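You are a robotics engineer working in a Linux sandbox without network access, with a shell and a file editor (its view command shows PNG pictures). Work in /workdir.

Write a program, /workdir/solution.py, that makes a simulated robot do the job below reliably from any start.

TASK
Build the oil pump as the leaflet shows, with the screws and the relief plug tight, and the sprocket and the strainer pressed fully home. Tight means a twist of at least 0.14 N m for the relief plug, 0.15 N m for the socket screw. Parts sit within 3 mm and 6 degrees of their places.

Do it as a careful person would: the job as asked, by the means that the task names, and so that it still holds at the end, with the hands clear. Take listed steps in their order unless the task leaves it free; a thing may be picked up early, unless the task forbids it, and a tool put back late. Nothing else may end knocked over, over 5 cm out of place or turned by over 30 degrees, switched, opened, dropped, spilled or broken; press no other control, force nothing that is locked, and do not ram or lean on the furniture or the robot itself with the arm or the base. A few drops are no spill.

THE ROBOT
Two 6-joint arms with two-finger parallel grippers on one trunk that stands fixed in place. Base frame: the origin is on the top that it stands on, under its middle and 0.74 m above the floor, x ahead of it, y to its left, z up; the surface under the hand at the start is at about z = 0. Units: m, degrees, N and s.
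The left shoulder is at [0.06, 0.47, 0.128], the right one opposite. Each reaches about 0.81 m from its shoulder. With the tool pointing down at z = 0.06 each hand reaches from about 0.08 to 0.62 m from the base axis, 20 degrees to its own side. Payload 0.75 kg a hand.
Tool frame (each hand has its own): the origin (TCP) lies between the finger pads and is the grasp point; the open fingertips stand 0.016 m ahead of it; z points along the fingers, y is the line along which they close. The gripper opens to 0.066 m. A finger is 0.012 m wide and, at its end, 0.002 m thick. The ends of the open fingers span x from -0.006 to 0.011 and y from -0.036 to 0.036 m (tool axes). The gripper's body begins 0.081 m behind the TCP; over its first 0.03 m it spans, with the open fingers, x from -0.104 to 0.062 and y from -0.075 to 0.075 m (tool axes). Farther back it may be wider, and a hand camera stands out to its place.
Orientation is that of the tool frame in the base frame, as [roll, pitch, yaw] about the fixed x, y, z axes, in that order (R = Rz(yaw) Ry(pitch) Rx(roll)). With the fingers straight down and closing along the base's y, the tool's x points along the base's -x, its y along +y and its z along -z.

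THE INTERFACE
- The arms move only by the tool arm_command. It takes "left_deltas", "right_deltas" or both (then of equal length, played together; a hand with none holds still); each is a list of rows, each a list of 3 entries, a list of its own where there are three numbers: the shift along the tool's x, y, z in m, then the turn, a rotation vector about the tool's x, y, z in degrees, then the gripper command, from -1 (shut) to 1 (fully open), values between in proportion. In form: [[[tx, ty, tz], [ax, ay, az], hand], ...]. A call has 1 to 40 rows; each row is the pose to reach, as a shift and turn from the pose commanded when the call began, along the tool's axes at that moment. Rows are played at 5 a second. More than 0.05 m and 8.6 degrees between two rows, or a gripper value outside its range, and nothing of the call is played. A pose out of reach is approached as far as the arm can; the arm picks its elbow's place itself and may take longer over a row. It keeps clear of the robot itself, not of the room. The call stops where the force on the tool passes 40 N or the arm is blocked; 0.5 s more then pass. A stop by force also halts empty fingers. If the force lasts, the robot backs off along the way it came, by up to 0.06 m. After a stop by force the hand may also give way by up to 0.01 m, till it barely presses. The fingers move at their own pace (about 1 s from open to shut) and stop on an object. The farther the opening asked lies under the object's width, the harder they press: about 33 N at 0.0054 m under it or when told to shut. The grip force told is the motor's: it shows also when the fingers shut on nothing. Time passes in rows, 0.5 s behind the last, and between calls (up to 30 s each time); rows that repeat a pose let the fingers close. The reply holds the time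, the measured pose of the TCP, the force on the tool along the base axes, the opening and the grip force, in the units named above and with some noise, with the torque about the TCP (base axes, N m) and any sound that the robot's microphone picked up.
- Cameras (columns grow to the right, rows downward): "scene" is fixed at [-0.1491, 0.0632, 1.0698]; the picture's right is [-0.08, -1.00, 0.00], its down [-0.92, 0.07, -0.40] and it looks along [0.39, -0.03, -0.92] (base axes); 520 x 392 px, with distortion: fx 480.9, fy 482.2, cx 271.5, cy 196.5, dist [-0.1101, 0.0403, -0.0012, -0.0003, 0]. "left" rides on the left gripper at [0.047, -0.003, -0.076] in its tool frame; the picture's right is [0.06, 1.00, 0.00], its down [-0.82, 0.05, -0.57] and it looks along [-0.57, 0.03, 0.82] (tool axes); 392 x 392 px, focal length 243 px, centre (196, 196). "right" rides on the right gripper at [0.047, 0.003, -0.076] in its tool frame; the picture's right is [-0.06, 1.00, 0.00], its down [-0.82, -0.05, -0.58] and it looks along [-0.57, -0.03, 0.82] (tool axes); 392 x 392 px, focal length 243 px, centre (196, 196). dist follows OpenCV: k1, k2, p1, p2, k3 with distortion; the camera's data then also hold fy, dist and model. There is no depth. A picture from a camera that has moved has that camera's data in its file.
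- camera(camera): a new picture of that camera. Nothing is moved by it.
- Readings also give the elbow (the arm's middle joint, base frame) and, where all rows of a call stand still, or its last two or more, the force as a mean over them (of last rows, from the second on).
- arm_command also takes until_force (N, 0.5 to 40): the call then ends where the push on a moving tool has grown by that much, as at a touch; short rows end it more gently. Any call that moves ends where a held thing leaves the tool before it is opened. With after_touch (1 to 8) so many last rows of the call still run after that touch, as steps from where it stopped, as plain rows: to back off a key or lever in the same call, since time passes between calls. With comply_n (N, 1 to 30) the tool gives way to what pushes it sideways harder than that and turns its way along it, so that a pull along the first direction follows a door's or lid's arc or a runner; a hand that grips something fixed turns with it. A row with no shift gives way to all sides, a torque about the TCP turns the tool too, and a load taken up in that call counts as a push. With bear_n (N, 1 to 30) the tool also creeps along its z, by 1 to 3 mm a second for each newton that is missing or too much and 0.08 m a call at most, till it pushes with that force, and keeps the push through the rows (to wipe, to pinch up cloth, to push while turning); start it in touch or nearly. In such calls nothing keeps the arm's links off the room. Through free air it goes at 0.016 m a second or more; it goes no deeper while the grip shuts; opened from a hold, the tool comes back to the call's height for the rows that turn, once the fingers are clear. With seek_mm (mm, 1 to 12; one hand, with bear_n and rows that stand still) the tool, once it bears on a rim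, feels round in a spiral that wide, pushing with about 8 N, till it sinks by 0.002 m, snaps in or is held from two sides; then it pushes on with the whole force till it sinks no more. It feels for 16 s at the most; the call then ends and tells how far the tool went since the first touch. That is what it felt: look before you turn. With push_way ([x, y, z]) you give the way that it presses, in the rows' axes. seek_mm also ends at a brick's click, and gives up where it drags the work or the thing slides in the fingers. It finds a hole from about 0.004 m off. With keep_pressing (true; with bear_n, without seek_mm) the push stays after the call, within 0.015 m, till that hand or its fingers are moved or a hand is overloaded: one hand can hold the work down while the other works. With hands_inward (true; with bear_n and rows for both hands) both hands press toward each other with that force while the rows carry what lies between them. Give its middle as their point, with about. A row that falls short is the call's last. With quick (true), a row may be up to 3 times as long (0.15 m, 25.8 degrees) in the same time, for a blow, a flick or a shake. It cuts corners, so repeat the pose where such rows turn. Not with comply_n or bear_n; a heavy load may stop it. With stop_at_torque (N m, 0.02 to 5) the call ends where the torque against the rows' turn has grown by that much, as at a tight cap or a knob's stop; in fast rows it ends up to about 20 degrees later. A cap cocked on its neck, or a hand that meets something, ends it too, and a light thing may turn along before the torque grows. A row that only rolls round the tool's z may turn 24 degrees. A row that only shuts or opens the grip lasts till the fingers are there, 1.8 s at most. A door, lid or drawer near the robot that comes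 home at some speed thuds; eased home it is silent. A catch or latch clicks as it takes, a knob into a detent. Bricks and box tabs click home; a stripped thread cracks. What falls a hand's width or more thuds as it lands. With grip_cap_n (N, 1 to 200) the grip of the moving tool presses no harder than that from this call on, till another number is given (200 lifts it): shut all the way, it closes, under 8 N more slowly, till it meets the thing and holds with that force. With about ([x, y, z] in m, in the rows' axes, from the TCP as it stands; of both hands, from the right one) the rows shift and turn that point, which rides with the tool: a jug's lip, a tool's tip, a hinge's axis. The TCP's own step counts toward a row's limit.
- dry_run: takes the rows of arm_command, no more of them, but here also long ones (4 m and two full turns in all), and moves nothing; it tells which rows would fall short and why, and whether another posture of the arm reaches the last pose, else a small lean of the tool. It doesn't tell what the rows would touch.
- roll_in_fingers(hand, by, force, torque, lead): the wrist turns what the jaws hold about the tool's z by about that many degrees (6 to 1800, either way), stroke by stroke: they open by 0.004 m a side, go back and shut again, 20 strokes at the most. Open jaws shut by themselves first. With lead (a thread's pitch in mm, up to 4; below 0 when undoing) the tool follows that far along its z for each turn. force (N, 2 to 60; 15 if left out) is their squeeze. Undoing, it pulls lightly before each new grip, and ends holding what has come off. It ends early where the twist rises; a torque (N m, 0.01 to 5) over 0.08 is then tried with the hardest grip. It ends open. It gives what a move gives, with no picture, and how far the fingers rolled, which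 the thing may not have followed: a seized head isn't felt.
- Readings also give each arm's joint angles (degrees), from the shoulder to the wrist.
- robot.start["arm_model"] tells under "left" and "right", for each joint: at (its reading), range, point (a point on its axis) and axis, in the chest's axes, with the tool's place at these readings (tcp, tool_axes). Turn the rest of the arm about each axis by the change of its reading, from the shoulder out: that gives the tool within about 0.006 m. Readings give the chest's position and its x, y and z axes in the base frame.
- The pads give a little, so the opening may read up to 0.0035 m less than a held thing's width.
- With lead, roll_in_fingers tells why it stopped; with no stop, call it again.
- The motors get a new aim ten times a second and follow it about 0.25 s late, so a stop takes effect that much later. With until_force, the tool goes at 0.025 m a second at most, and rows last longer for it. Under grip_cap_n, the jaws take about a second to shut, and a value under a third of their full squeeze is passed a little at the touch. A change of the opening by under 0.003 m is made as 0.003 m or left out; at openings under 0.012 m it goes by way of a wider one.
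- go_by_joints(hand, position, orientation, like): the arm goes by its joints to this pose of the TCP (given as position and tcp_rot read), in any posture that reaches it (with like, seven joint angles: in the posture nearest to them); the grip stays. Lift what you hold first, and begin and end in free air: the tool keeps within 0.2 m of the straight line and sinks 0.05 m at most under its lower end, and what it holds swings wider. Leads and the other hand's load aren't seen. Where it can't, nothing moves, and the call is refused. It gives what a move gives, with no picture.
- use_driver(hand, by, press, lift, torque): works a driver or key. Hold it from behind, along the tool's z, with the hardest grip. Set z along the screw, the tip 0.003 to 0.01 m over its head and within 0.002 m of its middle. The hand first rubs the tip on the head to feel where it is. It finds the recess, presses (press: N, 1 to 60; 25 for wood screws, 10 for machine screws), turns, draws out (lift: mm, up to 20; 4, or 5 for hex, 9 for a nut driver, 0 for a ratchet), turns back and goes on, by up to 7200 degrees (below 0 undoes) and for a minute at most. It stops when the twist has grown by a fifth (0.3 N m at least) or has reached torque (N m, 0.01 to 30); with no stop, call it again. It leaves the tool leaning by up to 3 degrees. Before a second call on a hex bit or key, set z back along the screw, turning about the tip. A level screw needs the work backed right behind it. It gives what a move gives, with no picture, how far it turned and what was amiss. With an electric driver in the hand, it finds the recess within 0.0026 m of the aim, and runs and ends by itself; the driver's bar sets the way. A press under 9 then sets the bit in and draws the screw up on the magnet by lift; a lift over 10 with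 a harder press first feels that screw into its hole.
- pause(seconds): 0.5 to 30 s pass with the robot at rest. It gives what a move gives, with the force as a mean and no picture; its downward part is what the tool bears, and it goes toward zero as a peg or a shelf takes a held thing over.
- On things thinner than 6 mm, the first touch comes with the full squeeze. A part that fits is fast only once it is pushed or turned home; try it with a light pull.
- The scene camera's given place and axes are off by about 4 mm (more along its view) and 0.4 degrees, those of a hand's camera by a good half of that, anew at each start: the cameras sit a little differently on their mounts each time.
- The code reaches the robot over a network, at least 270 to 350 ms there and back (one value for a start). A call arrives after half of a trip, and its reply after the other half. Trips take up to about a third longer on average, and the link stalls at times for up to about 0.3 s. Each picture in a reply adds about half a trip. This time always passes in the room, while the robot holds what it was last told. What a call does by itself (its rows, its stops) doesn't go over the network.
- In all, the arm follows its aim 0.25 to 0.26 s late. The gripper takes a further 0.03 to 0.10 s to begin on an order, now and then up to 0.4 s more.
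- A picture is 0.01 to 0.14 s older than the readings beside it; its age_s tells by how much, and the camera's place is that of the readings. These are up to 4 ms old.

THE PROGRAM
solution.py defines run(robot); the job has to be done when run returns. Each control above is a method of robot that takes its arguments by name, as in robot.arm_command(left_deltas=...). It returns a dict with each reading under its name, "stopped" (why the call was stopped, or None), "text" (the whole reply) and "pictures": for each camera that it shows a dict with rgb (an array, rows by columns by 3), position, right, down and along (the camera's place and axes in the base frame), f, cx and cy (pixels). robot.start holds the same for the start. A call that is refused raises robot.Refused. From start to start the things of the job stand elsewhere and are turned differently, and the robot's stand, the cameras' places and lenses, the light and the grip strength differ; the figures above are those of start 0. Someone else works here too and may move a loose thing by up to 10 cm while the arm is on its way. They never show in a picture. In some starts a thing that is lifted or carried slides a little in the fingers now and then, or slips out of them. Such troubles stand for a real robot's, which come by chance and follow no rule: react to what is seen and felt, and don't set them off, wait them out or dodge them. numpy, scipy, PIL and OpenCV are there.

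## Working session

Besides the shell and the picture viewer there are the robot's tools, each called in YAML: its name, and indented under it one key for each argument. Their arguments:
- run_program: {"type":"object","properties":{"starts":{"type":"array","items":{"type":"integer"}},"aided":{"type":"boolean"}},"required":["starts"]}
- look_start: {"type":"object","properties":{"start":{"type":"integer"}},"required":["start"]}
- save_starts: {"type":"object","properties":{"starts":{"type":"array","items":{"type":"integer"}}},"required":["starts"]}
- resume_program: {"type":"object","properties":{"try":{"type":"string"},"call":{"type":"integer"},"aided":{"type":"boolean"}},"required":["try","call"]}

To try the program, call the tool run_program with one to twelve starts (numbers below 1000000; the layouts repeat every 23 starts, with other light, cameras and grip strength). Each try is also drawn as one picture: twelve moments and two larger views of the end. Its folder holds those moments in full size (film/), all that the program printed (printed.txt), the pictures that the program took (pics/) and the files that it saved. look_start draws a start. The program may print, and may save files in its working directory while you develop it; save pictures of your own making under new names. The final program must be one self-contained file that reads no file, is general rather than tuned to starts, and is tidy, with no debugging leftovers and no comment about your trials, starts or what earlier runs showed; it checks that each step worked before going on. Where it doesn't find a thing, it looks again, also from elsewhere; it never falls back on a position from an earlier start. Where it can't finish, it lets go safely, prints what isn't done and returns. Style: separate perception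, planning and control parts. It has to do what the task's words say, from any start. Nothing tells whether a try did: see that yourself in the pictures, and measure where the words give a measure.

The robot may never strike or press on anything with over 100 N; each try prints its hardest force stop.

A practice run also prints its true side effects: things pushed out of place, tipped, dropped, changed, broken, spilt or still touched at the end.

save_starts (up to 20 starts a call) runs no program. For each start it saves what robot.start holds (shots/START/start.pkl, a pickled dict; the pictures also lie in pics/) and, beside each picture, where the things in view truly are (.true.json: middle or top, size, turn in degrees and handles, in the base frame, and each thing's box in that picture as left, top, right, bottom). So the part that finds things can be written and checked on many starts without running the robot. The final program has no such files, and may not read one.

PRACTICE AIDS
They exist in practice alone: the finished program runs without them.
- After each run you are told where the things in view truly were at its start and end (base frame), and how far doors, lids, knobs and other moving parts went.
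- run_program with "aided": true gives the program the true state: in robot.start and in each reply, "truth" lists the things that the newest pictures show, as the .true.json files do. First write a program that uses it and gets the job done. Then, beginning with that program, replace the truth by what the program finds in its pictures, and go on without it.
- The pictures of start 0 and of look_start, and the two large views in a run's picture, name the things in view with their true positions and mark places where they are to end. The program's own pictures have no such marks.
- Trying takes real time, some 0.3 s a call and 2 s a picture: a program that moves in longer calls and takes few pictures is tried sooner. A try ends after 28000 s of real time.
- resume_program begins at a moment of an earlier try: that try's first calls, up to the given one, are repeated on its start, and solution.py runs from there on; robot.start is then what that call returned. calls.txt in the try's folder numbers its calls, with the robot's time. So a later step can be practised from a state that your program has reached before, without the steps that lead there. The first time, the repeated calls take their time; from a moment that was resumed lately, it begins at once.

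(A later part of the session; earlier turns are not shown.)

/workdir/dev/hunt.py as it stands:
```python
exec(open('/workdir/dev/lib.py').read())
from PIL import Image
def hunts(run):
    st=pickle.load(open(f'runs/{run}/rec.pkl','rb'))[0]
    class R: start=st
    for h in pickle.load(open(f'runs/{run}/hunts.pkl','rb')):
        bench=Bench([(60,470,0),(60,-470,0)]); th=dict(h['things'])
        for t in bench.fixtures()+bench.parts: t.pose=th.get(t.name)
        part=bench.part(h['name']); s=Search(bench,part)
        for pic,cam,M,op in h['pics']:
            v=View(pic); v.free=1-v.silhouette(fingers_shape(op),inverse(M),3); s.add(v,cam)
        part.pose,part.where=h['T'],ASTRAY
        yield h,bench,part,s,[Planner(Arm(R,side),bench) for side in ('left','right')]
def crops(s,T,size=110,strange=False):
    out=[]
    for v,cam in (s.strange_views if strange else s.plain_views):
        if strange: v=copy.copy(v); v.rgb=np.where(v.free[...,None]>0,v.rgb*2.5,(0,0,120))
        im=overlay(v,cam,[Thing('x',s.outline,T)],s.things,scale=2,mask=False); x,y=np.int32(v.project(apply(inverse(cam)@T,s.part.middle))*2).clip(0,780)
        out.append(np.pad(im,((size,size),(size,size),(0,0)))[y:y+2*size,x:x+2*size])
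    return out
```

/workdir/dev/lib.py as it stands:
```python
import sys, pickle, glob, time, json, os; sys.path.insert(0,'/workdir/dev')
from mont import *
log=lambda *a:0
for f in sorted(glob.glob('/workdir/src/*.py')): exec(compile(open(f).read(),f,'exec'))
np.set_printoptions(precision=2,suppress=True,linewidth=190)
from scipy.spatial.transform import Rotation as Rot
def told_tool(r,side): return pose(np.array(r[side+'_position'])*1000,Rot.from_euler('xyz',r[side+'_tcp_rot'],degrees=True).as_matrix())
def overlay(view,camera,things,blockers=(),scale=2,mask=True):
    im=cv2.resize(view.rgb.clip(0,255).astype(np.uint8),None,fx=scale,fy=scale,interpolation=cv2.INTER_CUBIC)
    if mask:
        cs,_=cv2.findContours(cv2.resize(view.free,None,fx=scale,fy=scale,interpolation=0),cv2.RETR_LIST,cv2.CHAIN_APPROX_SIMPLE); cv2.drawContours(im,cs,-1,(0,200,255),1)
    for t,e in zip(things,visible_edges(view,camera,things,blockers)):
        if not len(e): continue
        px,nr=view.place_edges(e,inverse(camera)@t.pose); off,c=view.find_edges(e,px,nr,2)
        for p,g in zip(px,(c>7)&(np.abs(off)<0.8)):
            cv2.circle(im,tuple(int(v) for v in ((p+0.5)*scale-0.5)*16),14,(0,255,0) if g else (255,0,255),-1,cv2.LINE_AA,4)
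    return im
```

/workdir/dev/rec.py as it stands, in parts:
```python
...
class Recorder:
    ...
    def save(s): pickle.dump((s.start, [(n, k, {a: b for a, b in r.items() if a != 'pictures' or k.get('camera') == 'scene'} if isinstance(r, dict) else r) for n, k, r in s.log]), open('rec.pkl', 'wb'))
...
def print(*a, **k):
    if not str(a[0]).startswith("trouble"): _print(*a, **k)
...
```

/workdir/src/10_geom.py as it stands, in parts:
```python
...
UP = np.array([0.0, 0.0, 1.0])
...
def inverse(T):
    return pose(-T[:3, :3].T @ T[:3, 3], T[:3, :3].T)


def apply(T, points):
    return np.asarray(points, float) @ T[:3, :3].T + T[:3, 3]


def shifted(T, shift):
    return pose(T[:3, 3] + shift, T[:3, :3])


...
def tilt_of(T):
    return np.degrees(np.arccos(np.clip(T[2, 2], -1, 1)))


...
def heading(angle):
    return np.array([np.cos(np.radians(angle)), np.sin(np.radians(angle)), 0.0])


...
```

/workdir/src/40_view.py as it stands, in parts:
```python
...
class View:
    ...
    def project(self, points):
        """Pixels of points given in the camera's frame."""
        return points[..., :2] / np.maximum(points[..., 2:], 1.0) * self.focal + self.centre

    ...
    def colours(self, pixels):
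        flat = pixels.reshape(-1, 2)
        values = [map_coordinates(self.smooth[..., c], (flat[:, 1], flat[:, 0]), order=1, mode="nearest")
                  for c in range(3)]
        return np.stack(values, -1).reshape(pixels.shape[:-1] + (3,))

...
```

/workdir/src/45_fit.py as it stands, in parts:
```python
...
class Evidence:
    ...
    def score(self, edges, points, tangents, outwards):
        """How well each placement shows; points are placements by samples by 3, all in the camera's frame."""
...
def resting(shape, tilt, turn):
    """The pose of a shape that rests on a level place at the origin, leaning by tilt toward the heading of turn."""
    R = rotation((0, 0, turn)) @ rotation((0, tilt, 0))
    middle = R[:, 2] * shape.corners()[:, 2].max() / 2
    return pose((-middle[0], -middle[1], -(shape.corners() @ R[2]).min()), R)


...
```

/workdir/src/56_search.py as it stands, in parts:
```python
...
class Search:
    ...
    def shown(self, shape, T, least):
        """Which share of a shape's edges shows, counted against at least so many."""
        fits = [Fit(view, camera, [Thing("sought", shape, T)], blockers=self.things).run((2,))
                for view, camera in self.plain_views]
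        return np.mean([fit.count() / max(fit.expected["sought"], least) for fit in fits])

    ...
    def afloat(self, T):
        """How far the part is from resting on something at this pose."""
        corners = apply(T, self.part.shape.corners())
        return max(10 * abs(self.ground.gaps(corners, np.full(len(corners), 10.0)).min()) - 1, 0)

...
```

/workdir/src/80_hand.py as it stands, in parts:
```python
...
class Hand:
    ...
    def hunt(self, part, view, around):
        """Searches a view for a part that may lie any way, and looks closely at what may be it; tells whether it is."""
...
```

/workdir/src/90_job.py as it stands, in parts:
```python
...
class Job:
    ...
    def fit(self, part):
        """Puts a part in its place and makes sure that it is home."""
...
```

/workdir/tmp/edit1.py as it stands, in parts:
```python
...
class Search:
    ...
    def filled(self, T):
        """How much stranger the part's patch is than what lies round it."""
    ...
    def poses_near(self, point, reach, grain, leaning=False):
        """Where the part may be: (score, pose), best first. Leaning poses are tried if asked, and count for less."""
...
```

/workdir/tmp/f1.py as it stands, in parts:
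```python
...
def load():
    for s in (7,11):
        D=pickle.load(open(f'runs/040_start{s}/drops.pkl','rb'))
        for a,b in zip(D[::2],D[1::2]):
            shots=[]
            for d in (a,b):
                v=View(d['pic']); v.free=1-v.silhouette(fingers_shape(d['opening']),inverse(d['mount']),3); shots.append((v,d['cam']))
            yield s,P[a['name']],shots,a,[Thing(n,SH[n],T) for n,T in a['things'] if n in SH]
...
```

View /workdir/tmp/a.png

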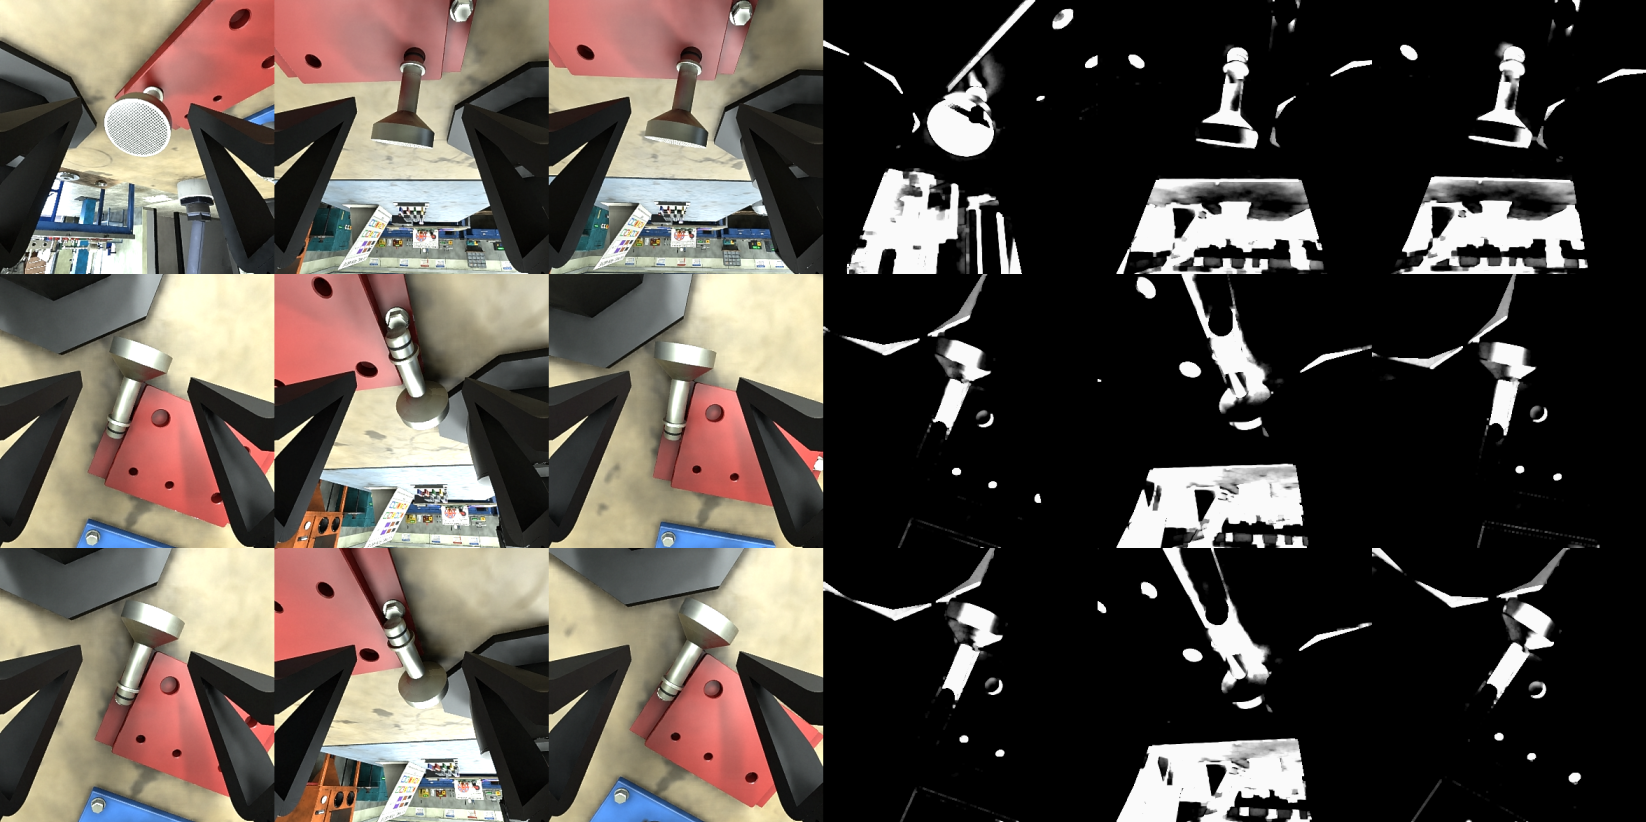

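```bash
cd /workdir && cp -r src tmp/src_066 && cat src/45_fit.py; sed -n 95,146p src/20_shape.py; cat src/40_view.py | sed -n 5,88p
```

```text
class Thing:
    """A shape, where it is believed to be, and how well that is known (an information matrix of its pose)."""

    def __init__(self, name, shape, at=None, spread=None):
        self.name, self.shape = name, shape
        self.pose = np.eye(4) if at is None else at
        self.information = None if spread is None else information_of(spread)


def information_of(spread):
    return np.diag(1.0 / np.asarray(spread, float) ** 2)


def visible_edges(view, camera, things, blockers=()):
    """The edge samples of each thing, in its own frame, that this camera pose can see."""
    eye, found = camera[:3, 3], []
    for thing in things:
        local_eye = apply(inverse(thing.pose), eye)
        edges = thing.shape.edges_from(local_eye)
        points = apply(inverse(camera) @ thing.pose, edges[:, :3])
        shows = ((local_eye - edges[:, :3]) * edges[:, 6:9]).sum(1) * edges[:, 11] <= 0
        found.append(edges[view.is_free(view.project(points)) & (points[:, 2] > 20) & shows])
    probes = np.vstack([apply(t.pose, e[:, :3] + 0.7 * e[:, 6:9] + 0.5 * UP) for t, e in zip(things, found)])
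    seen = np.ones(len(probes), bool)
    for thing in [*things, *blockers]:
        back = inverse(thing.pose)
        seen[seen] = ~thing.shape.hides(apply(back, eye), apply(back, probes[seen]))
    return [e[keep] for e, keep in zip(found, np.split(seen, np.cumsum([len(e) for e in found])[:-1]))]


class Fit:
    """Moves the camera, some things, or both, till their edges lie on those of the picture."""

    EDGE_NOISE = 0.8
    MIN_CONTRAST = 7.0

    def __init__(self, view, camera, things, camera_information=None, moving=(), blockers=()):
        self.view, self.camera, self.blockers = view, camera, blockers
        self.things = [Thing(t.name, t.shape, t.pose) for t in things]
        self.moving = [things.index(t) for t in moving]
        self.priors = [(t.pose, t.information) for t in moving]
        self.priors.append((camera, information_of([1e-4] * 6) if camera_information is None else camera_information))
        self.bloom = 0.0
        self.covariance, self.matched, self.expected = None, {}, {}

    def run(self, reaches, camera=None):
        """Searches within each reach in turn, from the believed camera pose or from the given one."""
        edges, self.camera = None, self.camera if camera is None else camera
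        for turn, reach in enumerate(reaches):
            if edges is None or turn == len(reaches) // 2:
                edges = visible_edges(self.view, self.camera, self.things, self.blockers)
            self.improve(edges, reach)
        return self

    def improve(self, edges, reach):
        size = 6 * len(self.priors) + 1
        rows, offsets, weights = [np.zeros((0, size))], [[]], [[]]
        for index, (thing, own) in enumerate(zip(self.things, edges)):
            self.expected[thing.name], self.matched[thing.name] = len(own), 0
            if not len(own):
                continue
            in_camera = inverse(self.camera) @ thing.pose
            pixels, normals = self.view.place_edges(own, in_camera)
            swell = own[:, 10] * (own[:, 9] == BRIGHT)
            offset, contrast = self.view.find_edges(own, pixels + normals * (self.bloom * swell)[:, None], normals, reach)
            seen = apply(in_camera, own[:, :3])
            pull = np.c_[normals, -(normals * seen[:, :2]).sum(1) / seen[:, 2]] * self.view.focal[0] / seen[:, 2:]
            pull, points = pull @ self.camera[:3, :3].T, apply(thing.pose, own[:, :3])
            J = np.zeros((len(own), size))
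            J[:, -7:-1] = -np.c_[pull, np.radians(np.cross(points - self.camera[:3, 3], pull))]
            J[:, -1] = swell
            if index in self.moving:
                k = 6 * self.moving.index(index)
                J[:, k:k + 6] = np.c_[pull, np.radians(np.cross(points - thing.pose[:3, 3], pull))]
            strong = contrast > self.MIN_CONTRAST
            self.matched[thing.name] = int((strong & (np.abs(offset) < 0.8)).sum())
            rows.append(J)
            offsets.append(offset)
            weights.append(strong * np.minimum(contrast / 30, 1))
        self.solve(np.vstack(rows), np.concatenate(offsets), np.concatenate(weights) / self.EDGE_NOISE ** 2, reach)

    def solve(self, J, offsets, weights, reach):
        poses = [self.things[i].pose for i in self.moving] + [self.camera]
        prior, pull = np.zeros((J.shape[1],) * 2), np.zeros(J.shape[1])
        for k, (now, (before, information)) in enumerate(zip(poses, self.priors)):
            block = slice(6 * k, 6 * k + 6)
            prior[block, block], pull[block] = information, information @ difference(before, now)
        prior[-1, -1] = 1 / 0.15 ** 2
        pull[-1] = -prior[-1, -1] * self.bloom
        step = np.zeros(J.shape[1])
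        for scale in (1.0, 0.5, 0.3, 0.25):
            w = weights / (1 + ((offsets - J @ step) / max(scale * reach, 0.45)) ** 2)
            H = prior + J.T @ (J * w[:, None])
            step = np.linalg.solve(H, pull + J.T @ (w * offsets))
        for k, index in enumerate(self.moving):
            self.things[index].pose = nudged(poses[k], step[6 * k:6 * k + 6])
        self.camera, self.bloom = nudged(self.camera, step[-7:-1]), self.bloom + step[-1]
        self.covariance = np.linalg.inv(H)

    def share(self, *things):
        """Which part of the edges that should show was found, of the given things or of all."""
        names = [t.name for t in things or self.things]
        return sum(self.matched[n] for n in names) / max(sum(self.expected[n] for n in names), 1)

    def count(self):
        return sum(self.matched.values())

    def pose_of(self, thing):
        return next(t.pose for t in self.things if t.name == thing.name)

    def covariance_of(self, thing):
        k = 6 * [self.things[i].name for i in self.moving].index(thing.name)
        return self.covariance[k:k + 6, k:k + 6]


class Evidence:
    """The blurred slopes of a picture, for scoring many placements of edges at once."""

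    def __init__(self, view, blur):
        soft = cv2.GaussianBlur(view.rgb, (0, 0), blur)
        channels = np.concatenate([soft @ view.MIX.T.astype(np.float32), soft.mean(2, keepdims=True)], axis=2)
        slopes = np.stack(np.gradient(channels, axis=(1, 0)), -1) * view.free[..., None, None] * (blur / 12)
        slopes[[0, -1]] = slopes[:, [0, -1]] = 0
        self.view, self.slopes = view, slopes.reshape(-1, 2)

    def score(self, edges, points, tangents, outwards):
        """How well each placement shows; points are placements by samples by 3, all in the camera's frame."""
        view = self.view
        x, y, z = np.moveaxis(points.astype(np.float32), -1, 0)
        x, y = x / np.maximum(z, 1), y / np.maximum(z, 1)
        column = np.int32((x * float(view.focal[0]) + float(view.centre[0] + 0.5)).clip(0, view.width - 1))
        row = np.int32((y * float(view.focal[1]) + float(view.centre[1] + 0.5)).clip(0, view.height - 1))
        slope = self.slopes[(row * view.width + column) * (ANY + 1) + edges[:, 9].astype(np.int32)]
        (tx, ty, tz), (ox, oy, oz) = np.float32(tangents.T), np.float32(outwards.T)
        nx, ny = ty - y * tz, x * tz - tx
        drop = (slope[..., 0] * nx + slope[..., 1] * ny) / np.hypot(nx, ny).clip(1e-6)
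        drop *= -np.sign(nx * (ox - x * oz) + ny * (oy - y * oz))
        drop = np.where(edges[:, 10] == 0, np.abs(drop), drop * np.float32(edges[:, 10]))
        return np.tanh(np.maximum(drop, 0)).mean(-1)


def best_apart(candidates, scores, distance, count):
    """Indices of the best candidates that differ from each other by more than the distance."""
    scores, chosen = scores.astype(float), []
    while len(chosen) < count and np.isfinite(scores).any():
        chosen.append(int(scores.argmax()))
        scores[np.abs(candidates - candidates[chosen[-1]]).max(1) <= distance] = -np.inf
    return chosen


def some_of(rows, count):
    return rows[np.linspace(0, len(rows) - 1, min(count, len(rows))).astype(int)]


def edges_in(frame, edges):
    """Edge samples in another frame."""
    return np.c_[apply(frame, edges[:, :3]), edges[:, 3:6] @ frame[:3, :3].T, edges[:, 6:9] @ frame[:3, :3].T, edges[:, 9:]]


def likely_turns(view, camera, things, span, count):
    """Camera poses, turned by up to span from the given one, from which the things' edges show best."""
    seen = zip(things, visible_edges(view, camera, things))
    edges = some_of(np.vstack([edges_in(inverse(camera) @ t.pose, e) for t, e in seen]), 200)
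    if len(edges) < 30:
        return []
    pan, roll = np.arange(-span, span + 0.1, 0.7), np.arange(-0.7 * span, 0.7 * span + 0.1, 1.4)
    turns = np.array([(a, b, c) for a in pan for b in pan for c in roll])
    matrices = np.array([rotation(t) for t in turns])
    scores = Evidence(view, 2.5).score(edges, edges[:, :3] @ matrices, edges[:, 3:6], edges[:, 6:9])
    return [camera @ pose(R=matrices[i]) for i in best_apart(turns, scores, 1.5, count)]


def resting(shape, tilt, turn):
    """The pose of a shape that rests on a level place at the origin, leaning by tilt toward the heading of turn."""
    R = rotation((0, 0, turn)) @ rotation((0, tilt, 0))
    middle = R[:, 2] * shape.corners()[:, 2].max() / 2
    return pose((-middle[0], -middle[1], -(shape.corners() @ R[2]).min()), R)


def grid_over(area, grain):
    """Points of the bench, from the lowest x and y of an area to its highest."""
    return np.stack(np.meshgrid(*(np.arange(a, b, grain) for a, b in zip(*area)), [0.0]), -1).reshape(-1, 3)


def in_sight(view, camera, places, blockers):
    near_free = cv2.dilate(view.free, np.ones((41, 41)))
    pixels = view.project(apply(inverse(camera), places)).clip(0, (view.width - 1, view.height - 1))
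    seen = near_free[tuple(np.int32(pixels).T[::-1])] > 0
    for thing in blockers:
        back = inverse(thing.pose)
        seen[seen] = ~thing.shape.hides(apply(back, camera[:3, 3]), apply(back, places[seen] + UP))
    return seen


def likely_poses(shots, shape, places, rests, grain, count):
    """Of all the rests at all the places, the poses in which the shape's edges show best in the views together."""
    scores = np.zeros((len(rests), len(places)))
    for view, camera in shots:
        back, distance = inverse(camera), np.linalg.norm(camera[:3, 3] - places.mean(0))
        evidence = Evidence(view, max(0.8, 0.55 * grain * view.focal[0] / distance))
        tiles = np.unique((places - places.min(0)) // (0.5 * min(distance, 600)), axis=0, return_inverse=True)[1].ravel()
        for tile, (k, rest) in itertools.product(range(tiles.max() + 1), enumerate(rests)):
            eye = apply(inverse(shifted(rest, places[tiles == tile].mean(0))), camera[:3, 3])
            edges = shape.edges_from(eye)
            edges = edges[((eye - edges[:, :3]) * edges[:, 6:9]).sum(1) * edges[:, 11] <= 0]
            edges = some_of(edges[~shape.hides(eye, edges[:, :3] + 0.7 * edges[:, 6:9] + 0.5 * UP)], 56)
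            edges = edges_in(pose(R=back[:3, :3]) @ rest, edges)
            points = apply(back, places[tiles == tile])[:, None] + edges[:, :3]
            scores[k, tiles == tile] += evidence.score(edges, points, edges[:, 3:6], edges[:, 6:9])
    best = np.argsort(-scores.ravel())[:5000]
    rest, place = np.divmod(best, len(places))
    chosen = best_apart(np.c_[places[place, :2] / grain, rest], scores.ravel()[best], 2.5, count)
    return [shifted(rests[rest[i]], places[place[i]]) for i in chosen]


def spot(view, camera, shape, area, span, blockers=(), count=5):
    """Where a shape may stand on the bench: (share of its edges found, pose) for the likeliest places, best first.

    The area is its lowest and its highest x and y; the shape is tried in turns over the span, around zero.
    """
    radius = np.linalg.norm(shape.corners()[:, :2], axis=1).max()
    pixel = np.linalg.norm(camera[:3, 3] - (*np.mean(area, axis=0), 0)) / view.focal[0]
    grain = max(1.3 * pixel, 1.5, 0.65 * np.sqrt(radius))
    places, step = grid_over(area, grain), np.degrees(1.8 * grain / radius)
    places = places[in_sight(view, camera, places, blockers)]
    turns = (np.arange(int(span / step) + 1) + 0.5) * span / (int(span / step) + 1) - span / 2
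    rests, found = [flat_pose(0, 0, 0, turn) for turn in turns], []
    for start in likely_poses([(view, camera)], shape, places, rests, grain, count) if len(places) else []:
        thing = Thing("sought", shape, start, (grain, grain, 0.2, 0.1, 0.1, step))
        fit = Fit(view, camera, [thing], None, [thing], blockers).run((max(3, 1.5 * grain / pixel), 3, 2, 2))
        found.append((fit.count() / max(fit.expected["sought"], 0.35 * len(shape.samples)), fit.pose_of(thing)))
    return sorted(found, key=lambda item: -item[0])


            bearing = np.degrees(np.arctan2(to_eye[1], to_eye[0]))
            spread = np.degrees(np.arccos(min(r / max(np.linalg.norm(to_eye), 1e-6), 1.0)))
            for side in (-1, 1):
                out = heading(bearing + side * spread)
                for z in np.linspace(z0, z1, max(3, int((z1 - z0) / 1.2))):
                    rows.append([[x + r * out[0], y + r * out[1], z, *UP, *out, channel, sign, 0]])
        return np.vstack(rows)

    def hides(self, eye, points):
        """Which of the points lie behind or inside the thing, all in its own frame."""
        hidden = np.zeros(len(points), bool)
        rays = points - eye
        for _, planes in self.solids:
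            height = planes[:, :3] @ eye + planes[:, 3]
            rate = rays @ planes[:, :3].T
            rate[np.abs(rate) < 1e-9] = 1e-9
            crossing = -height / rate
            enter = np.where(rate < 0, crossing, 0.0).max(axis=1)
            leave = np.where(rate > 0, crossing, 1.0).min(axis=1)
            hidden |= np.maximum(enter, 0.0) < np.minimum(leave, 1.0) - 1e-4
        return hidden


class Outline(Shape):
    """A shape's outline from any side, as edges of one channel and sign."""

    SPACING = 1.6

    def __init__(self, shape, channel, sign):
        super().__init__()
        self.solids, self.kind = shape.solids, (channel, sign, ALL_ROUND)

    def rim(self, points, eye):
        """Edge samples round one convex solid."""
        rays, middle = points - eye, points.mean(0)
        ahead, *across = np.linalg.svd([middle - eye])[2]
        flat = np.float32(rays @ np.transpose(across) / (rays @ ahead)[:, None])
        ring = points[cv2.convexHull(flat, returnPoints=False).ravel()]
        steps = np.roll(ring, -1, axis=0) - ring
        outward = np.cross(steps, unit(ring - eye))
        outward *= np.sign((outward * (ring - middle)).sum(1))[:, None]
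        along = np.r_[0, np.cumsum(np.linalg.norm(outward, axis=1))]
        index, fraction = np.divmod(np.interp(np.arange(0.5, along[-1], self.SPACING), along, np.arange(len(along))), 1)
        k = index.astype(int)
        kinds = np.tile(self.kind, (len(k), 1))
        return np.c_[ring[k] + steps[k] * fraction[:, None], unit(steps[k]), unit(outward[k]), kinds]

    def edges_from(self, eye):
        rims = np.vstack([self.rim(points, eye) for points, _ in self.solids])
        beyond = eye + 3 * (rims[:, :3] + 0.8 * rims[:, 6:9] - eye)
        return rims[~self.hides(eye, beyond)]

class View:
    """One picture with its lens, split into the colour channels that the edge search uses."""

    MIX = np.array([[0.33, 0.45, 0.22], [-0.8, 0.0, 0.8], [1.0, -1.0, 0.0], [-1.0, 1.0, 0.0]])

    def __init__(self, picture):
        self.rgb = np.asarray(picture["rgb"], np.float32)
        self.rgb = self.rgb * np.clip(120 / (np.median(self.rgb) + 1), 1.0, 1.6)
        self.focal = np.array([picture["f"], picture.get("fy", picture["f"])], float)
        self.centre = np.array([picture["cx"], picture["cy"]], float) - 0.5
        self.free = np.ones(self.rgb.shape[:2], np.uint8)
        if np.any(picture.get("dist", 0)):
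            self.straighten(np.asarray(picture["dist"], float))
        axes = np.array([picture["right"], picture["down"], picture["along"]]).T
        self.told_pose = pose(np.asarray(picture["position"]) * 1000, nearest_rotation(axes))
        self.smooth = cv2.GaussianBlur(self.rgb, (0, 0), 0.6)
        self.height, self.width = self.free.shape

    def straighten(self, distortion, border=20):
        """Takes the lens's distortion out of the picture."""
        before, after = (np.r_[np.c_[np.diag(self.focal), self.centre + shift], [(0, 0, 1)]] for shift in (0, border))
        size = tuple(int(n) + 2 * border for n in self.free.shape[::-1])
        maps = cv2.initUndistortRectifyMap(before, distortion, None, after, size, cv2.CV_32FC1)
        self.rgb = cv2.remap(self.rgb, *maps, cv2.INTER_CUBIC, borderMode=cv2.BORDER_REPLICATE)
        self.free, self.centre = cv2.remap(self.free, *maps, cv2.INTER_NEAREST), self.centre + border

    def project(self, points):
        """Pixels of points given in the camera's frame."""
        return points[..., :2] / np.maximum(points[..., 2:], 1.0) * self.focal + self.centre

    def silhouette(self, shape, in_camera, margin=0, solids=slice(None)):
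        mask = np.zeros_like(self.free)
        for points, _ in shape.solids[solids]:
            pixels = self.project(apply(in_camera, points)).clip(-2000, 2000)
            cv2.fillConvexPoly(mask, cv2.convexHull(np.int32(pixels.round())), 1)
        if margin:
            mask = cv2.dilate(mask, cv2.getStructuringElement(cv2.MORPH_ELLIPSE, (2 * margin + 1,) * 2))
        return mask

    def is_free(self, pixels):
        column, row = np.int32(pixels[..., 0].round()), np.int32(pixels[..., 1].round())
        inside = (column >= 3) & (column < self.width - 3) & (row >= 3) & (row < self.height - 3)
        return inside & (self.free[row.clip(0, self.height - 1), column.clip(0, self.width - 1)] > 0)

    def colours(self, pixels):
        flat = pixels.reshape(-1, 2)
        values = [map_coordinates(self.smooth[..., c], (flat[:, 1], flat[:, 0]), order=1, mode="nearest")
                  for c in range(3)]
        return np.stack(values, -1).reshape(pixels.shape[:-1] + (3,))

    def place_edges(self, edges, in_camera):
        """Pixels of edge samples and their outward normals in the picture."""
        points = apply(in_camera, edges[:, :3])
        pixels = self.project(points)
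        tangent = unit(self.project(points + 0.1 * edges[:, 3:6] @ in_camera[:3, :3].T) - pixels)
        outward = self.project(points + 0.1 * edges[:, 6:9] @ in_camera[:3, :3].T) - pixels
        normals = np.c_[tangent[:, 1], -tangent[:, 0]]
        return pixels, normals * np.sign((normals * outward).sum(1) + 1e-12)[:, None]

    def edge_responses(self, edges, pixels, normals, reach, step=0.5):
        """How much each place along each normal looks like the wanted edge: (offsets, responses)."""
        offsets = np.arange(-reach - 1, reach + 1.01, step)
        sideways = np.array([-0.8, 0.8])[:, None, None, None] * np.c_[-normals[:, 1], normals[:, 0]][:, None]
        colours = self.colours(pixels[:, None] + offsets[:, None] * normals[:, None] + sideways).mean(0)
        gap = int(round(1 / step))
        drop = colours[:, :-2 * gap] - colours[:, 2 * gap:]
        channel, sign = edges[:, 9].astype(int), edges[:, 10:11]
        response = np.einsum("nkc,nc->nk", drop, self.MIX[np.minimum(channel, GREEN)])
        response = np.where(sign == 0, np.abs(response), response * sign)
        response[channel == ANY] = np.linalg.norm(drop[channel == ANY], axis=2) / 1.5
        return offsets[gap:-gap], response

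    def find_edges(self, edges, pixels, normals, reach):
        """The offset along each normal to the likeliest edge, and that edge's contrast."""
        offsets, response = self.edge_responses(edges, pixels, normals, reach)
        mid = response[:, 1:-1]
        peaks = (mid >= response[:, :-2]) & (mid > response[:, 2:])
        merit = np.where(peaks, np.sqrt(np.maximum(mid, 0)), 0) * np.exp(-0.5 * (offsets[1:-1] / reach) ** 2)
        rows, best = np.arange(len(edges)), merit.argmax(1) + 1
        a, b, c = response[rows, best - 1], response[rows, best], response[rows, best + 1]
        fraction = np.clip(0.5 * (a - c) / np.minimum(a - 2 * b + c, -1e-6), -0.5, 0.5)
        return offsets[best] + fraction * (offsets[1] - offsets[0]), np.where(merit.max(1) > 0, b, 0.0)
```

```bash
cd /workdir && cat > tmp/h8.py <<'E'
exec(open('/workdir/dev/hunt.py').read())
from multiprocessing import Pool
NAME=sys.argv[1]
def one(run):
    out=[]
    if not any(h['name'].startswith(NAME) for h in pickle.load(open(f'runs/{run}/hunts.pkl','rb'))): return out
    for k,(h,bench,part,s,pl) in enumerate(hunts(run)):
        if not part.name.startswith(NAME): continue
        r=apply(h['shift']@h['rough'],part.middle)
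        t=min(h['truth'],key=lambda t:np.linalg.norm(np.array(t['centre'])*1000-r)) if h['truth'] else None
        tc=apply(inverse(h['shift']),np.array(t['centre'])*1000) if t else np.full(3,999.)
        t0=time.time(); f=s.poses_near(apply(h['rough'],part.middle),24,1.5,leaning=True)
        if not f: continue
        sc,T=f[0]
        out.append(f"{run}:{k} n{len(s.plain_views)} roughErr {np.linalg.norm(tc-apply(h['rough'],part.middle)):.0f} score {sc:.2f} err {np.linalg.norm(apply(T,part.middle)-tc):.1f} tilt {tilt_of(T):.0f}/{t['tilt'] if t else '-'} filled {s.filled(s.patch,T):.2f} marks {s.shown(s.marks,T,60):.2f} outline {s.shown(s.outline,T,30):.2f} afloat {s.afloat(T):.1f} {time.time()-t0:.0f}s")
    return out
runs=[f.split('/')[1] for f in sorted(glob.glob('runs/*/hunts.pkl'))]
with Pool(2) as p: print('\n'.join(sum(p.map(one,runs,1),[])))
E
OMP_NUM_THREADS=1 timeout 570 python tmp/h8.py strainer 2>&1 | tail -60
```

```text
042_start7:2 n3 roughErr 2 score 1.29 err 1.1 tilt 0/0 filled 0.61 marks 0.91 outline 0.90 afloat 0.0 4s
052_start56:5 n3 roughErr 7 score 0.87 err 0.9 tilt 92/91 filled 0.66 marks 0.44 outline 0.51 afloat 0.0 4s
052_start56:6 n3 roughErr 3 score 0.73 err 1.2 tilt 76/76 filled 0.40 marks 0.47 outline 0.52 afloat 0.1 4s
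052_start56:7 n3 roughErr 1 score 1.32 err 1.2 tilt 0/0 filled 0.27 marks 0.83 outline 0.78 afloat 0.0 5s
052_start61:4 n3 roughErr 0 score 1.30 err 0.3 tilt 0/0 filled 0.54 marks 0.82 outline 0.75 afloat 0.0 4s
064_start122:6 n3 roughErr 2 score 0.89 err 1.9 tilt 76/76 filled 0.60 marks 0.50 outline 0.51 afloat 0.0 4s
064_start122:7 n3 roughErr 1 score 1.28 err 0.9 tilt 0/0 filled 0.32 marks 0.81 outline 0.74 afloat 0.0 4s
064_start124:4 n3 roughErr 332 score 0.39 err 330.5 tilt 0/180 filled 0.00 marks 0.25 outline 0.28 afloat 0.0 3s
064_start124:5 n3 roughErr 303 score 0.32 err 295.7 tilt 0/180 filled 0.00 marks 0.24 outline 0.27 afloat 0.0 4s
064_start124:6 n3 roughErr 216 score 0.40 err 216.1 tilt 0/180 filled -0.01 marks 0.25 outline 0.24 afloat 0.0 4s
064_start124:7 n3 roughErr 281 score 0.18 err 261.3 tilt 76/180 filled 0.04 marks 0.11 outline 0.18 afloat 0.0 4s
064_start124:8 n3 roughErr 285 score 0.42 err 310.8 tilt 0/180 filled 0.00 marks 0.26 outline 0.29 afloat 0.0 4s
064_start124:9 n3 roughErr 214 score 0.44 err 230.2 tilt 0/180 filled -0.06 marks 0.27 outline 0.31 afloat 0.0 4s
064_start124:10 n3 roughErr 274 score 0.16 err 265.0 tilt 0/180 filled -0.02 marks 0.13 outline 0.13 afloat 0.0 4s
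064_start124:11 n3 roughErr 338 score 0.25 err 341.3 tilt 4/180 filled -0.02 marks 0.21 outline 0.21 afloat 0.3 4s
064_start124:12 n3 roughErr 479 score 0.37 err 472.2 tilt 0/180 filled 0.00 marks 0.24 outline 0.25 afloat 0.0 4s
064_start124:13 n3 roughErr 431 score 0.30 err 449.6 tilt 0/180 filled -0.34 marks 0.19 outline 0.26 afloat 0.0 4s
064_start124:14 n3 roughErr 2 score 1.17 err 1.8 tilt 180/180 filled 0.60 marks 0.71 outline 0.90 afloat 0.0 4s
064_start124:15 n3 roughErr 2 score 1.18 err 1.9 tilt 180/180 filled 0.54 marks 0.71 outline 0.92 afloat 0.0 4s
064_start124:16 n3 roughErr 29 score 0.97 err 2.1 tilt 180/180 filled 0.64 marks 0.67 outline 0.76 afloat 0.0 4s
066_start145:7 n3 roughErr 15 score 0.42 err 9.2 tilt 0/26 filled 0.25 marks 0.26 outline 0.28 afloat 0.0 4s
066_start145:8 n3 roughErr 73 score 0.09 err 50.3 tilt 76/85 filled 0.00 marks 0.04 outline 0.13 afloat 0.0 4s
066_start145:9 n3 roughErr 11 score 0.51 err 4.3 tilt 76/85 filled 0.45 marks 0.28 outline 0.32 afloat 2.4 4s
066_start145:10 n3 roughErr 41 score 0.29 err 15.2 tilt 69/85 filled 0.25 marks 0.13 outline 0.26 afloat 0.0 5s
066_start145:11 n3 roughErr 1 score 0.53 err 4.7 tilt 76/85 filled 0.38 marks 0.25 outline 0.30 afloat 0.1 5s
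066_start145:12 n3 roughErr 30 score 0.23 err 9.9 tilt 76/85 filled -0.14 marks 0.20 outline 0.26 afloat 1.6 4s
066_start145:13 n3 roughErr 44 score 0.25 err 46.8 tilt 0/85 filled -0.11 marks 0.17 outline 0.18 afloat 0.0 5s
066_start145:14 n3 roughErr 45 score 0.42 err 62.8 tilt 76/85 filled 0.33 marks 0.13 outline 0.19 afloat 0.0 5s
066_start145:15 n3 roughErr 290 score 0.22 err 297.9 tilt 0/85 filled -0.00 marks 0.16 outline 0.20 afloat 0.0 4s
066_start145:16 n3 roughErr 385 score 0.38 err 403.1 tilt 0/85 filled -1.00 marks 0.25 outline 0.24 afloat 0.0 4s
066_start145:17 n3 roughErr 197 score 0.24 err 223.5 tilt 0/85 filled -0.02 marks 0.15 outline 0.20 afloat 0.0 5s
066_start145:18 n3 roughErr 416 score 0.37 err 405.0 tilt 0/85 filled -1.00 marks 0.23 outline 0.27 afloat 0.0 4s
066_start145:19 n3 roughErr 578 score 0.25 err 566.5 tilt 0/85 filled 0.03 marks 0.20 outline 0.14 afloat 0.0 4s
066_start145:20 n3 roughErr 367 score 0.38 err 342.8 tilt 0/85 filled -0.06 marks 0.24 outline 0.22 afloat 0.0 4s
066_start145:21 n3 roughErr 406 score 0.28 err 388.3 tilt 2/85 filled -0.03 marks 0.22 outline 0.27 afloat 0.0 5s
```

```bash
cd /workdir && cat > tmp/h9.py <<'E'
exec(open('/workdir/dev/hunt.py').read())
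rows=[]
for a in sys.argv[1:]:
    run,k=a.split(':')
    for i,(h,bench,part,s,pl) in enumerate(hunts(run)):
        if i!=int(k): continue
        t=h['truth'][0]; tc=apply(inverse(h['shift']),np.array(t['centre'])*1000)
        best=[]
        for turn in (t['yaw']-90,t['yaw']+90):
            T=resting(part.shape,t['tilt'],turn); T=shifted(T,tc-apply(T,part.middle))
            for nm,v,sh in (('none',None,None),('patch',s.strange_views,s.patch),('marks',s.plain_views,s.marks),('outline',s.plain_views,s.outline)):
                U=T if v is None else s.fit(v,sh,T,s.LEANING)
                best.append((s.score(U),nm,U))
        best.sort(key=lambda b:-b[0])
        for sc,nm,U in best[:4]: print(a,nm,f"{sc:.2f} err {np.linalg.norm(apply(U,part.middle)-tc):.1f} tilt {tilt_of(U):.0f} filled {s.filled(s.patch,U):.2f} marks {s.shown(s.marks,U,60):.2f} outline {s.shown(s.outline,U,30):.2f} afloat {s.afloat(U):.1f}")
        rows.append(np.hstack(crops(s,best[0][2],200)))
Image.fromarray(np.vstack(rows)).save('tmp/a.png')
E
OMP_NUM_THREADS=1 python tmp/h9.py 066_start145:11 052_start56:6 064_start122:6
```

```text
066_start145:11 outline 0.95 err 0.8 tilt 85 filled 0.38 marks 0.62 outline 0.69 afloat 0.0
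066_start145:11 marks 0.94 err 1.6 tilt 87 filled 0.41 marks 0.62 outline 0.61 afloat 0.0
066_start145:11 patch 0.58 err 1.6 tilt 91 filled 0.43 marks 0.22 outline 0.32 afloat 3.1
066_start145:11 none 0.50 err 0.0 tilt 85 filled 0.33 marks 0.30 outline 0.28 afloat 0.0
052_start56:6 marks 0.24 err 1.1 tilt 67 filled -0.03 marks 0.16 outline 0.14 afloat 4.9
052_start56:6 marks 0.21 err 1.1 tilt 84 filled 0.11 marks 0.14 outline 0.12 afloat 4.8
052_start56:6 outline 0.21 err 1.3 tilt 75 filled -0.05 marks 0.13 outline 0.17 afloat 0.0
052_start56:6 none 0.20 err 0.0 tilt 76 filled -0.05 marks 0.13 outline 0.14 afloat 0.0
064_start122:6 marks 0.88 err 3.8 tilt 77 filled 0.58 marks 0.54 outline 0.48 afloat 0.0
064_start122:6 patch 0.68 err 1.7 tilt 82 filled 0.56 marks 0.18 outline 0.27 afloat 1.2
064_start122:6 outline 0.62 err 2.7 tilt 83 filled 0.43 marks 0.28 outline 0.37 afloat 1.8
064_start122:6 none 0.48 err 0.0 tilt 76 filled 0.36 marks 0.21 outline 0.23 afloat 0.0
```

View /workdir/tmp/a.png

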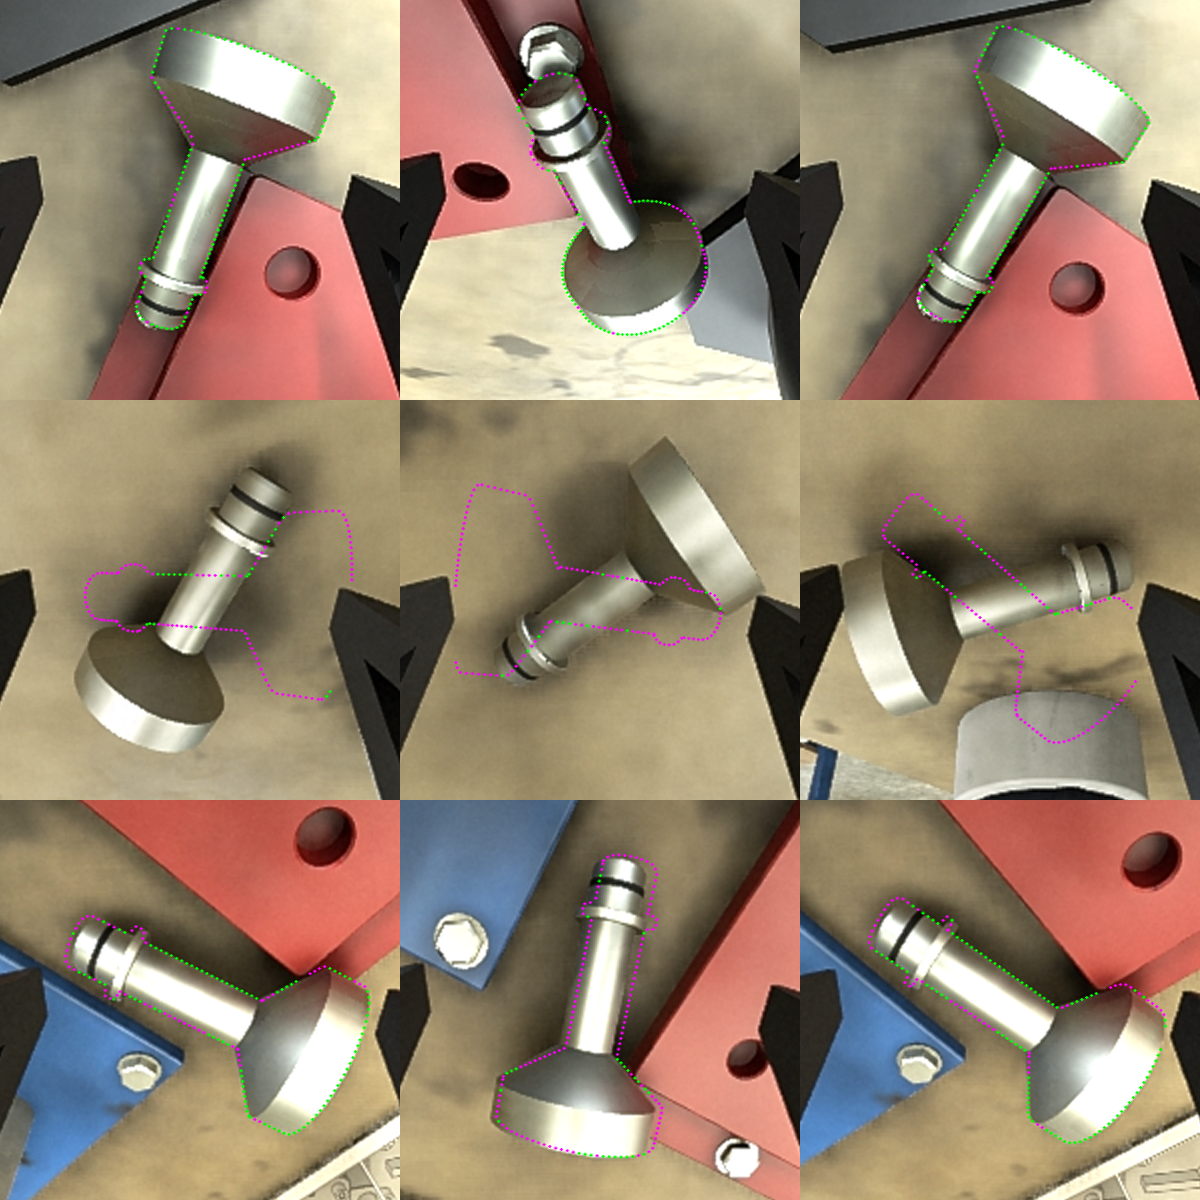

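```bash
cd /workdir; sed -n 1,94p src/20_shape.py; cat dev/ed.py; cat > tmp/m1.py <<'E'
exec(open('/workdir/dev/hunt.py').read())
zs=np.arange(-2,83,0.5); tot=np.zeros(len(zs)); n=0
def radius(z): return 8 if z<13.5 else 11 if z<17 else 8 if z<56 else 8+17*(z-56)/12 if z<68 else 25
for run,k in (('066_start145',11),('052_start56',6),('064_start122',6),('052_start56',5)):
    for i,(h,bench,part,s,pl) in enumerate(hunts(run)):
        if i!=k: continue
        T=h['T']
        if run[:3]=='066':
            t=h['truth'][0]; tc=apply(inverse(h['shift']),np.array(t['centre'])*1000); T=resting(part.shape,85,90); T=shifted(T,tc-apply(T,part.middle))
        for v,c in s.plain_views:
            U=s.fit([(v,c)],s.outline,s.fit(s.plain_views,s.outline,T,s.LEANING),(1,1,1,1,1,1))
            eye=apply(inverse(U),c[:3,3]); b=np.degrees(np.arctan2(eye[1],eye[0]))
            if abs(eye[2]-40)>70: continue
            prof=np.array([v.colours(v.project(apply(inverse(c)@U,np.array([radius(z)*heading(b+d)+UP*z for d in range(-40,41,10)])))).mean() for z in zs])
            tot+=prof/prof.mean(); n+=1
print(n,' '.join(f"{z}:{t/n:.2f}" for z,t in zip(zs,tot) if z<20 or 52<z<60 or 65<z<71 or z>77))
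E
OMP_NUM_THREADS=1 python tmp/m1.py
```

```text
# ---------------------------------------------------------------------------------------------------------
# Shapes: what a thing hides, and which of its edges show in which colour channel
# ---------------------------------------------------------------------------------------------------------

BRIGHT, BLUE, RED, GREEN, ANY = range(5)
NEAR_SIDE, ALL_ROUND, FAR_SIDE = -1, 0, 1


class Shape:
    """A rigid thing as convex solids, edge samples and upright cylinder walls, in its own frame.

    An edge sample has a point, a tangent, an outward direction, a colour channel, a sign that is +1 where
    the channel is higher on the inner side, and the side of the thing, as seen, on which it shows.
    """

    def __init__(self):
        self.solids = []
        self.samples = np.zeros((0, 12))
        self.walls = []
        self.plain = 0

    def painted(self):
        """Notes that the solids so far are of one plain colour."""
        self.plain = len(self.solids)
        return self

    def hull(self, points):
        points = np.asarray(points, float)
        planes = np.unique(ConvexHull(points).equations.round(4), axis=0)
        self.solids.append((points, planes))
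        return self

    def prism(self, outline, z0, z1):
        return self.hull([(x, y, z) for x, y in outline for z in (z0, z1)])

    def cylinder(self, x, y, r, z0, z1):
        return self.prism(arc(x, y, r, count=17), z0, z1)

    def turned(self, *profile):
        """A round solid about the z axis, from radii and heights."""
        count = 17 if max(profile)[0] < 10 else 33
        return self.hull([(x, y, z) for r, z in profile for x, y in arc(0, 0, r, count=count)])

    def edge(self, outline, z, channel, sign, spacing=2.0, count=None, shows=ALL_ROUND):
        """Samples a level edge whose inner side lies to the left."""
        outline = np.asarray(outline, float)
        steps = np.diff(outline, axis=0)
        along = np.r_[0, np.cumsum(np.linalg.norm(steps, axis=1))]
        count = count or max(2, int(along[-1] / spacing))
        s = (np.arange(count) + 0.5) / count * along[-1]
        points = np.c_[np.interp(s, along, outline[:, 0]), np.interp(s, along, outline[:, 1]), np.full(count, z)]
        tangent = np.c_[unit(steps[np.searchsorted(along, s) - 1]), np.zeros(count)]
        rows = np.c_[points, tangent, np.cross(tangent, UP), np.tile((channel, sign, shows), (count, 1))]
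        self.samples = np.vstack([self.samples, rows])
        return self

    def line(self, a, b, outward, channel, sign, count):
        """Samples a straight edge that runs in any direction."""
        a, b = np.asarray(a, float), np.asarray(b, float)
        points = a + (np.arange(count)[:, None] + 0.5) / count * (b - a)
        rest = np.tile([*unit(b - a), *outward, channel, sign, 0], (count, 1))
        self.samples = np.vstack([self.samples, np.c_[points, rest]])
        return self

    def ribs(self, feet, z0, z1, count):
        """Samples upright edges."""
        for x, y in feet:
            self.line((x, y, z0), (x, y, z1), unit(np.array([x, y, 0])), ANY, 0, count)
        return self

    def ring(self, x, y, r, z, channel, sign, count=24, shows=ALL_ROUND):
        return self.edge(arc(x, y, r, count=3 * count + 1), z, channel, sign, count=count, shows=shows)

    def hole(self, x, y, r, z, count=20):
        return self.ring(x, y, r, z, BRIGHT, -1, count)

    def wall(self, x, y, r, z0, z1, channel, sign):
        self.walls.append((x, y, r, z0, z1, channel, sign))
        return self

    def above(self, level):
        """What shows of the shape where it stands in a hole up to a level."""
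        s = Shape()
        s.solids = [(np.maximum(points, (-np.inf, -np.inf, level)), planes) for points, planes in self.solids]
        return s

    def corners(self):
        return np.vstack([points for points, _ in self.solids])

    def edges_from(self, eye):
        """All edge samples, with the outlines that the round walls have from this point of view."""
        rows = [self.samples]
        for x, y, r, z0, z1, channel, sign in self.walls:
            to_eye = eye[:2] - (x, y)
def sub(f,a,b,cnt=1):
    f=find(f); s=open(f).read(); assert a in s,(f,a); open(f,'w').write(s.replace(a,b,cnt))
def block(f,a,b,new):
    f=find(f); s=open(f).read(); i=s.index(a); j=s.index(b,i+1) if b else len(s); open(f,'w').write(s[:i]+new+s[j:])
def find(f):
    import glob
    return f if '/' in f else glob.glob(f'/workdir/src/*{f}*.py')[0]
10 -2.0:0.50 -1.5:0.50 -1.0:0.52 -0.5:0.54 0.0:0.63 0.5:0.76 1.0:0.86 1.5:0.88 2.0:0.88 2.5:0.88 3.0:0.87 3.5:0.87 4.0:0.86 4.5:0.83 5.0:0.73 5.5:0.53 6.0:0.33 6.5:0.30 7.0:0.41 7.5:0.65 8.0:0.85 8.5:0.94 9.0:0.95 9.5:0.95 10.0:0.95 10.5:0.95 11.0:0.95 11.5:0.95 12.0:0.96 12.5:0.96 13.0:0.96 13.5:0.89 14.0:0.98 14.5:1.12 15.0:1.22 15.5:1.24 16.0:1.20 16.5:1.10 17.0:0.93 17.5:0.94 18.0:0.96 18.5:0.97 19.0:0.98 19.5:0.98 52.5:1.28 53.0:1.27 53.5:1.17 54.0:0.86 54.5:0.51 55.0:0.38 55.5:0.38 56.0:0.39 56.5:0.40 57.0:0.41 57.5:0.43 58.0:0.44 58.5:0.45 59.0:0.46 59.5:0.47 65.5:0.57 66.0:0.58 66.5:0.59 67.0:0.60 67.5:0.82 68.0:1.26 68.5:1.37 69.0:1.37 69.5:1.36 70.0:1.37 70.5:1.37 77.5:1.39 78.0:1.39 78.5:1.39 79.0:1.39 79.5:1.35 80.0:1.15 80.5:0.96 81.0:0.92 81.5:0.92 82.0:0.92 82.5:0.92
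```

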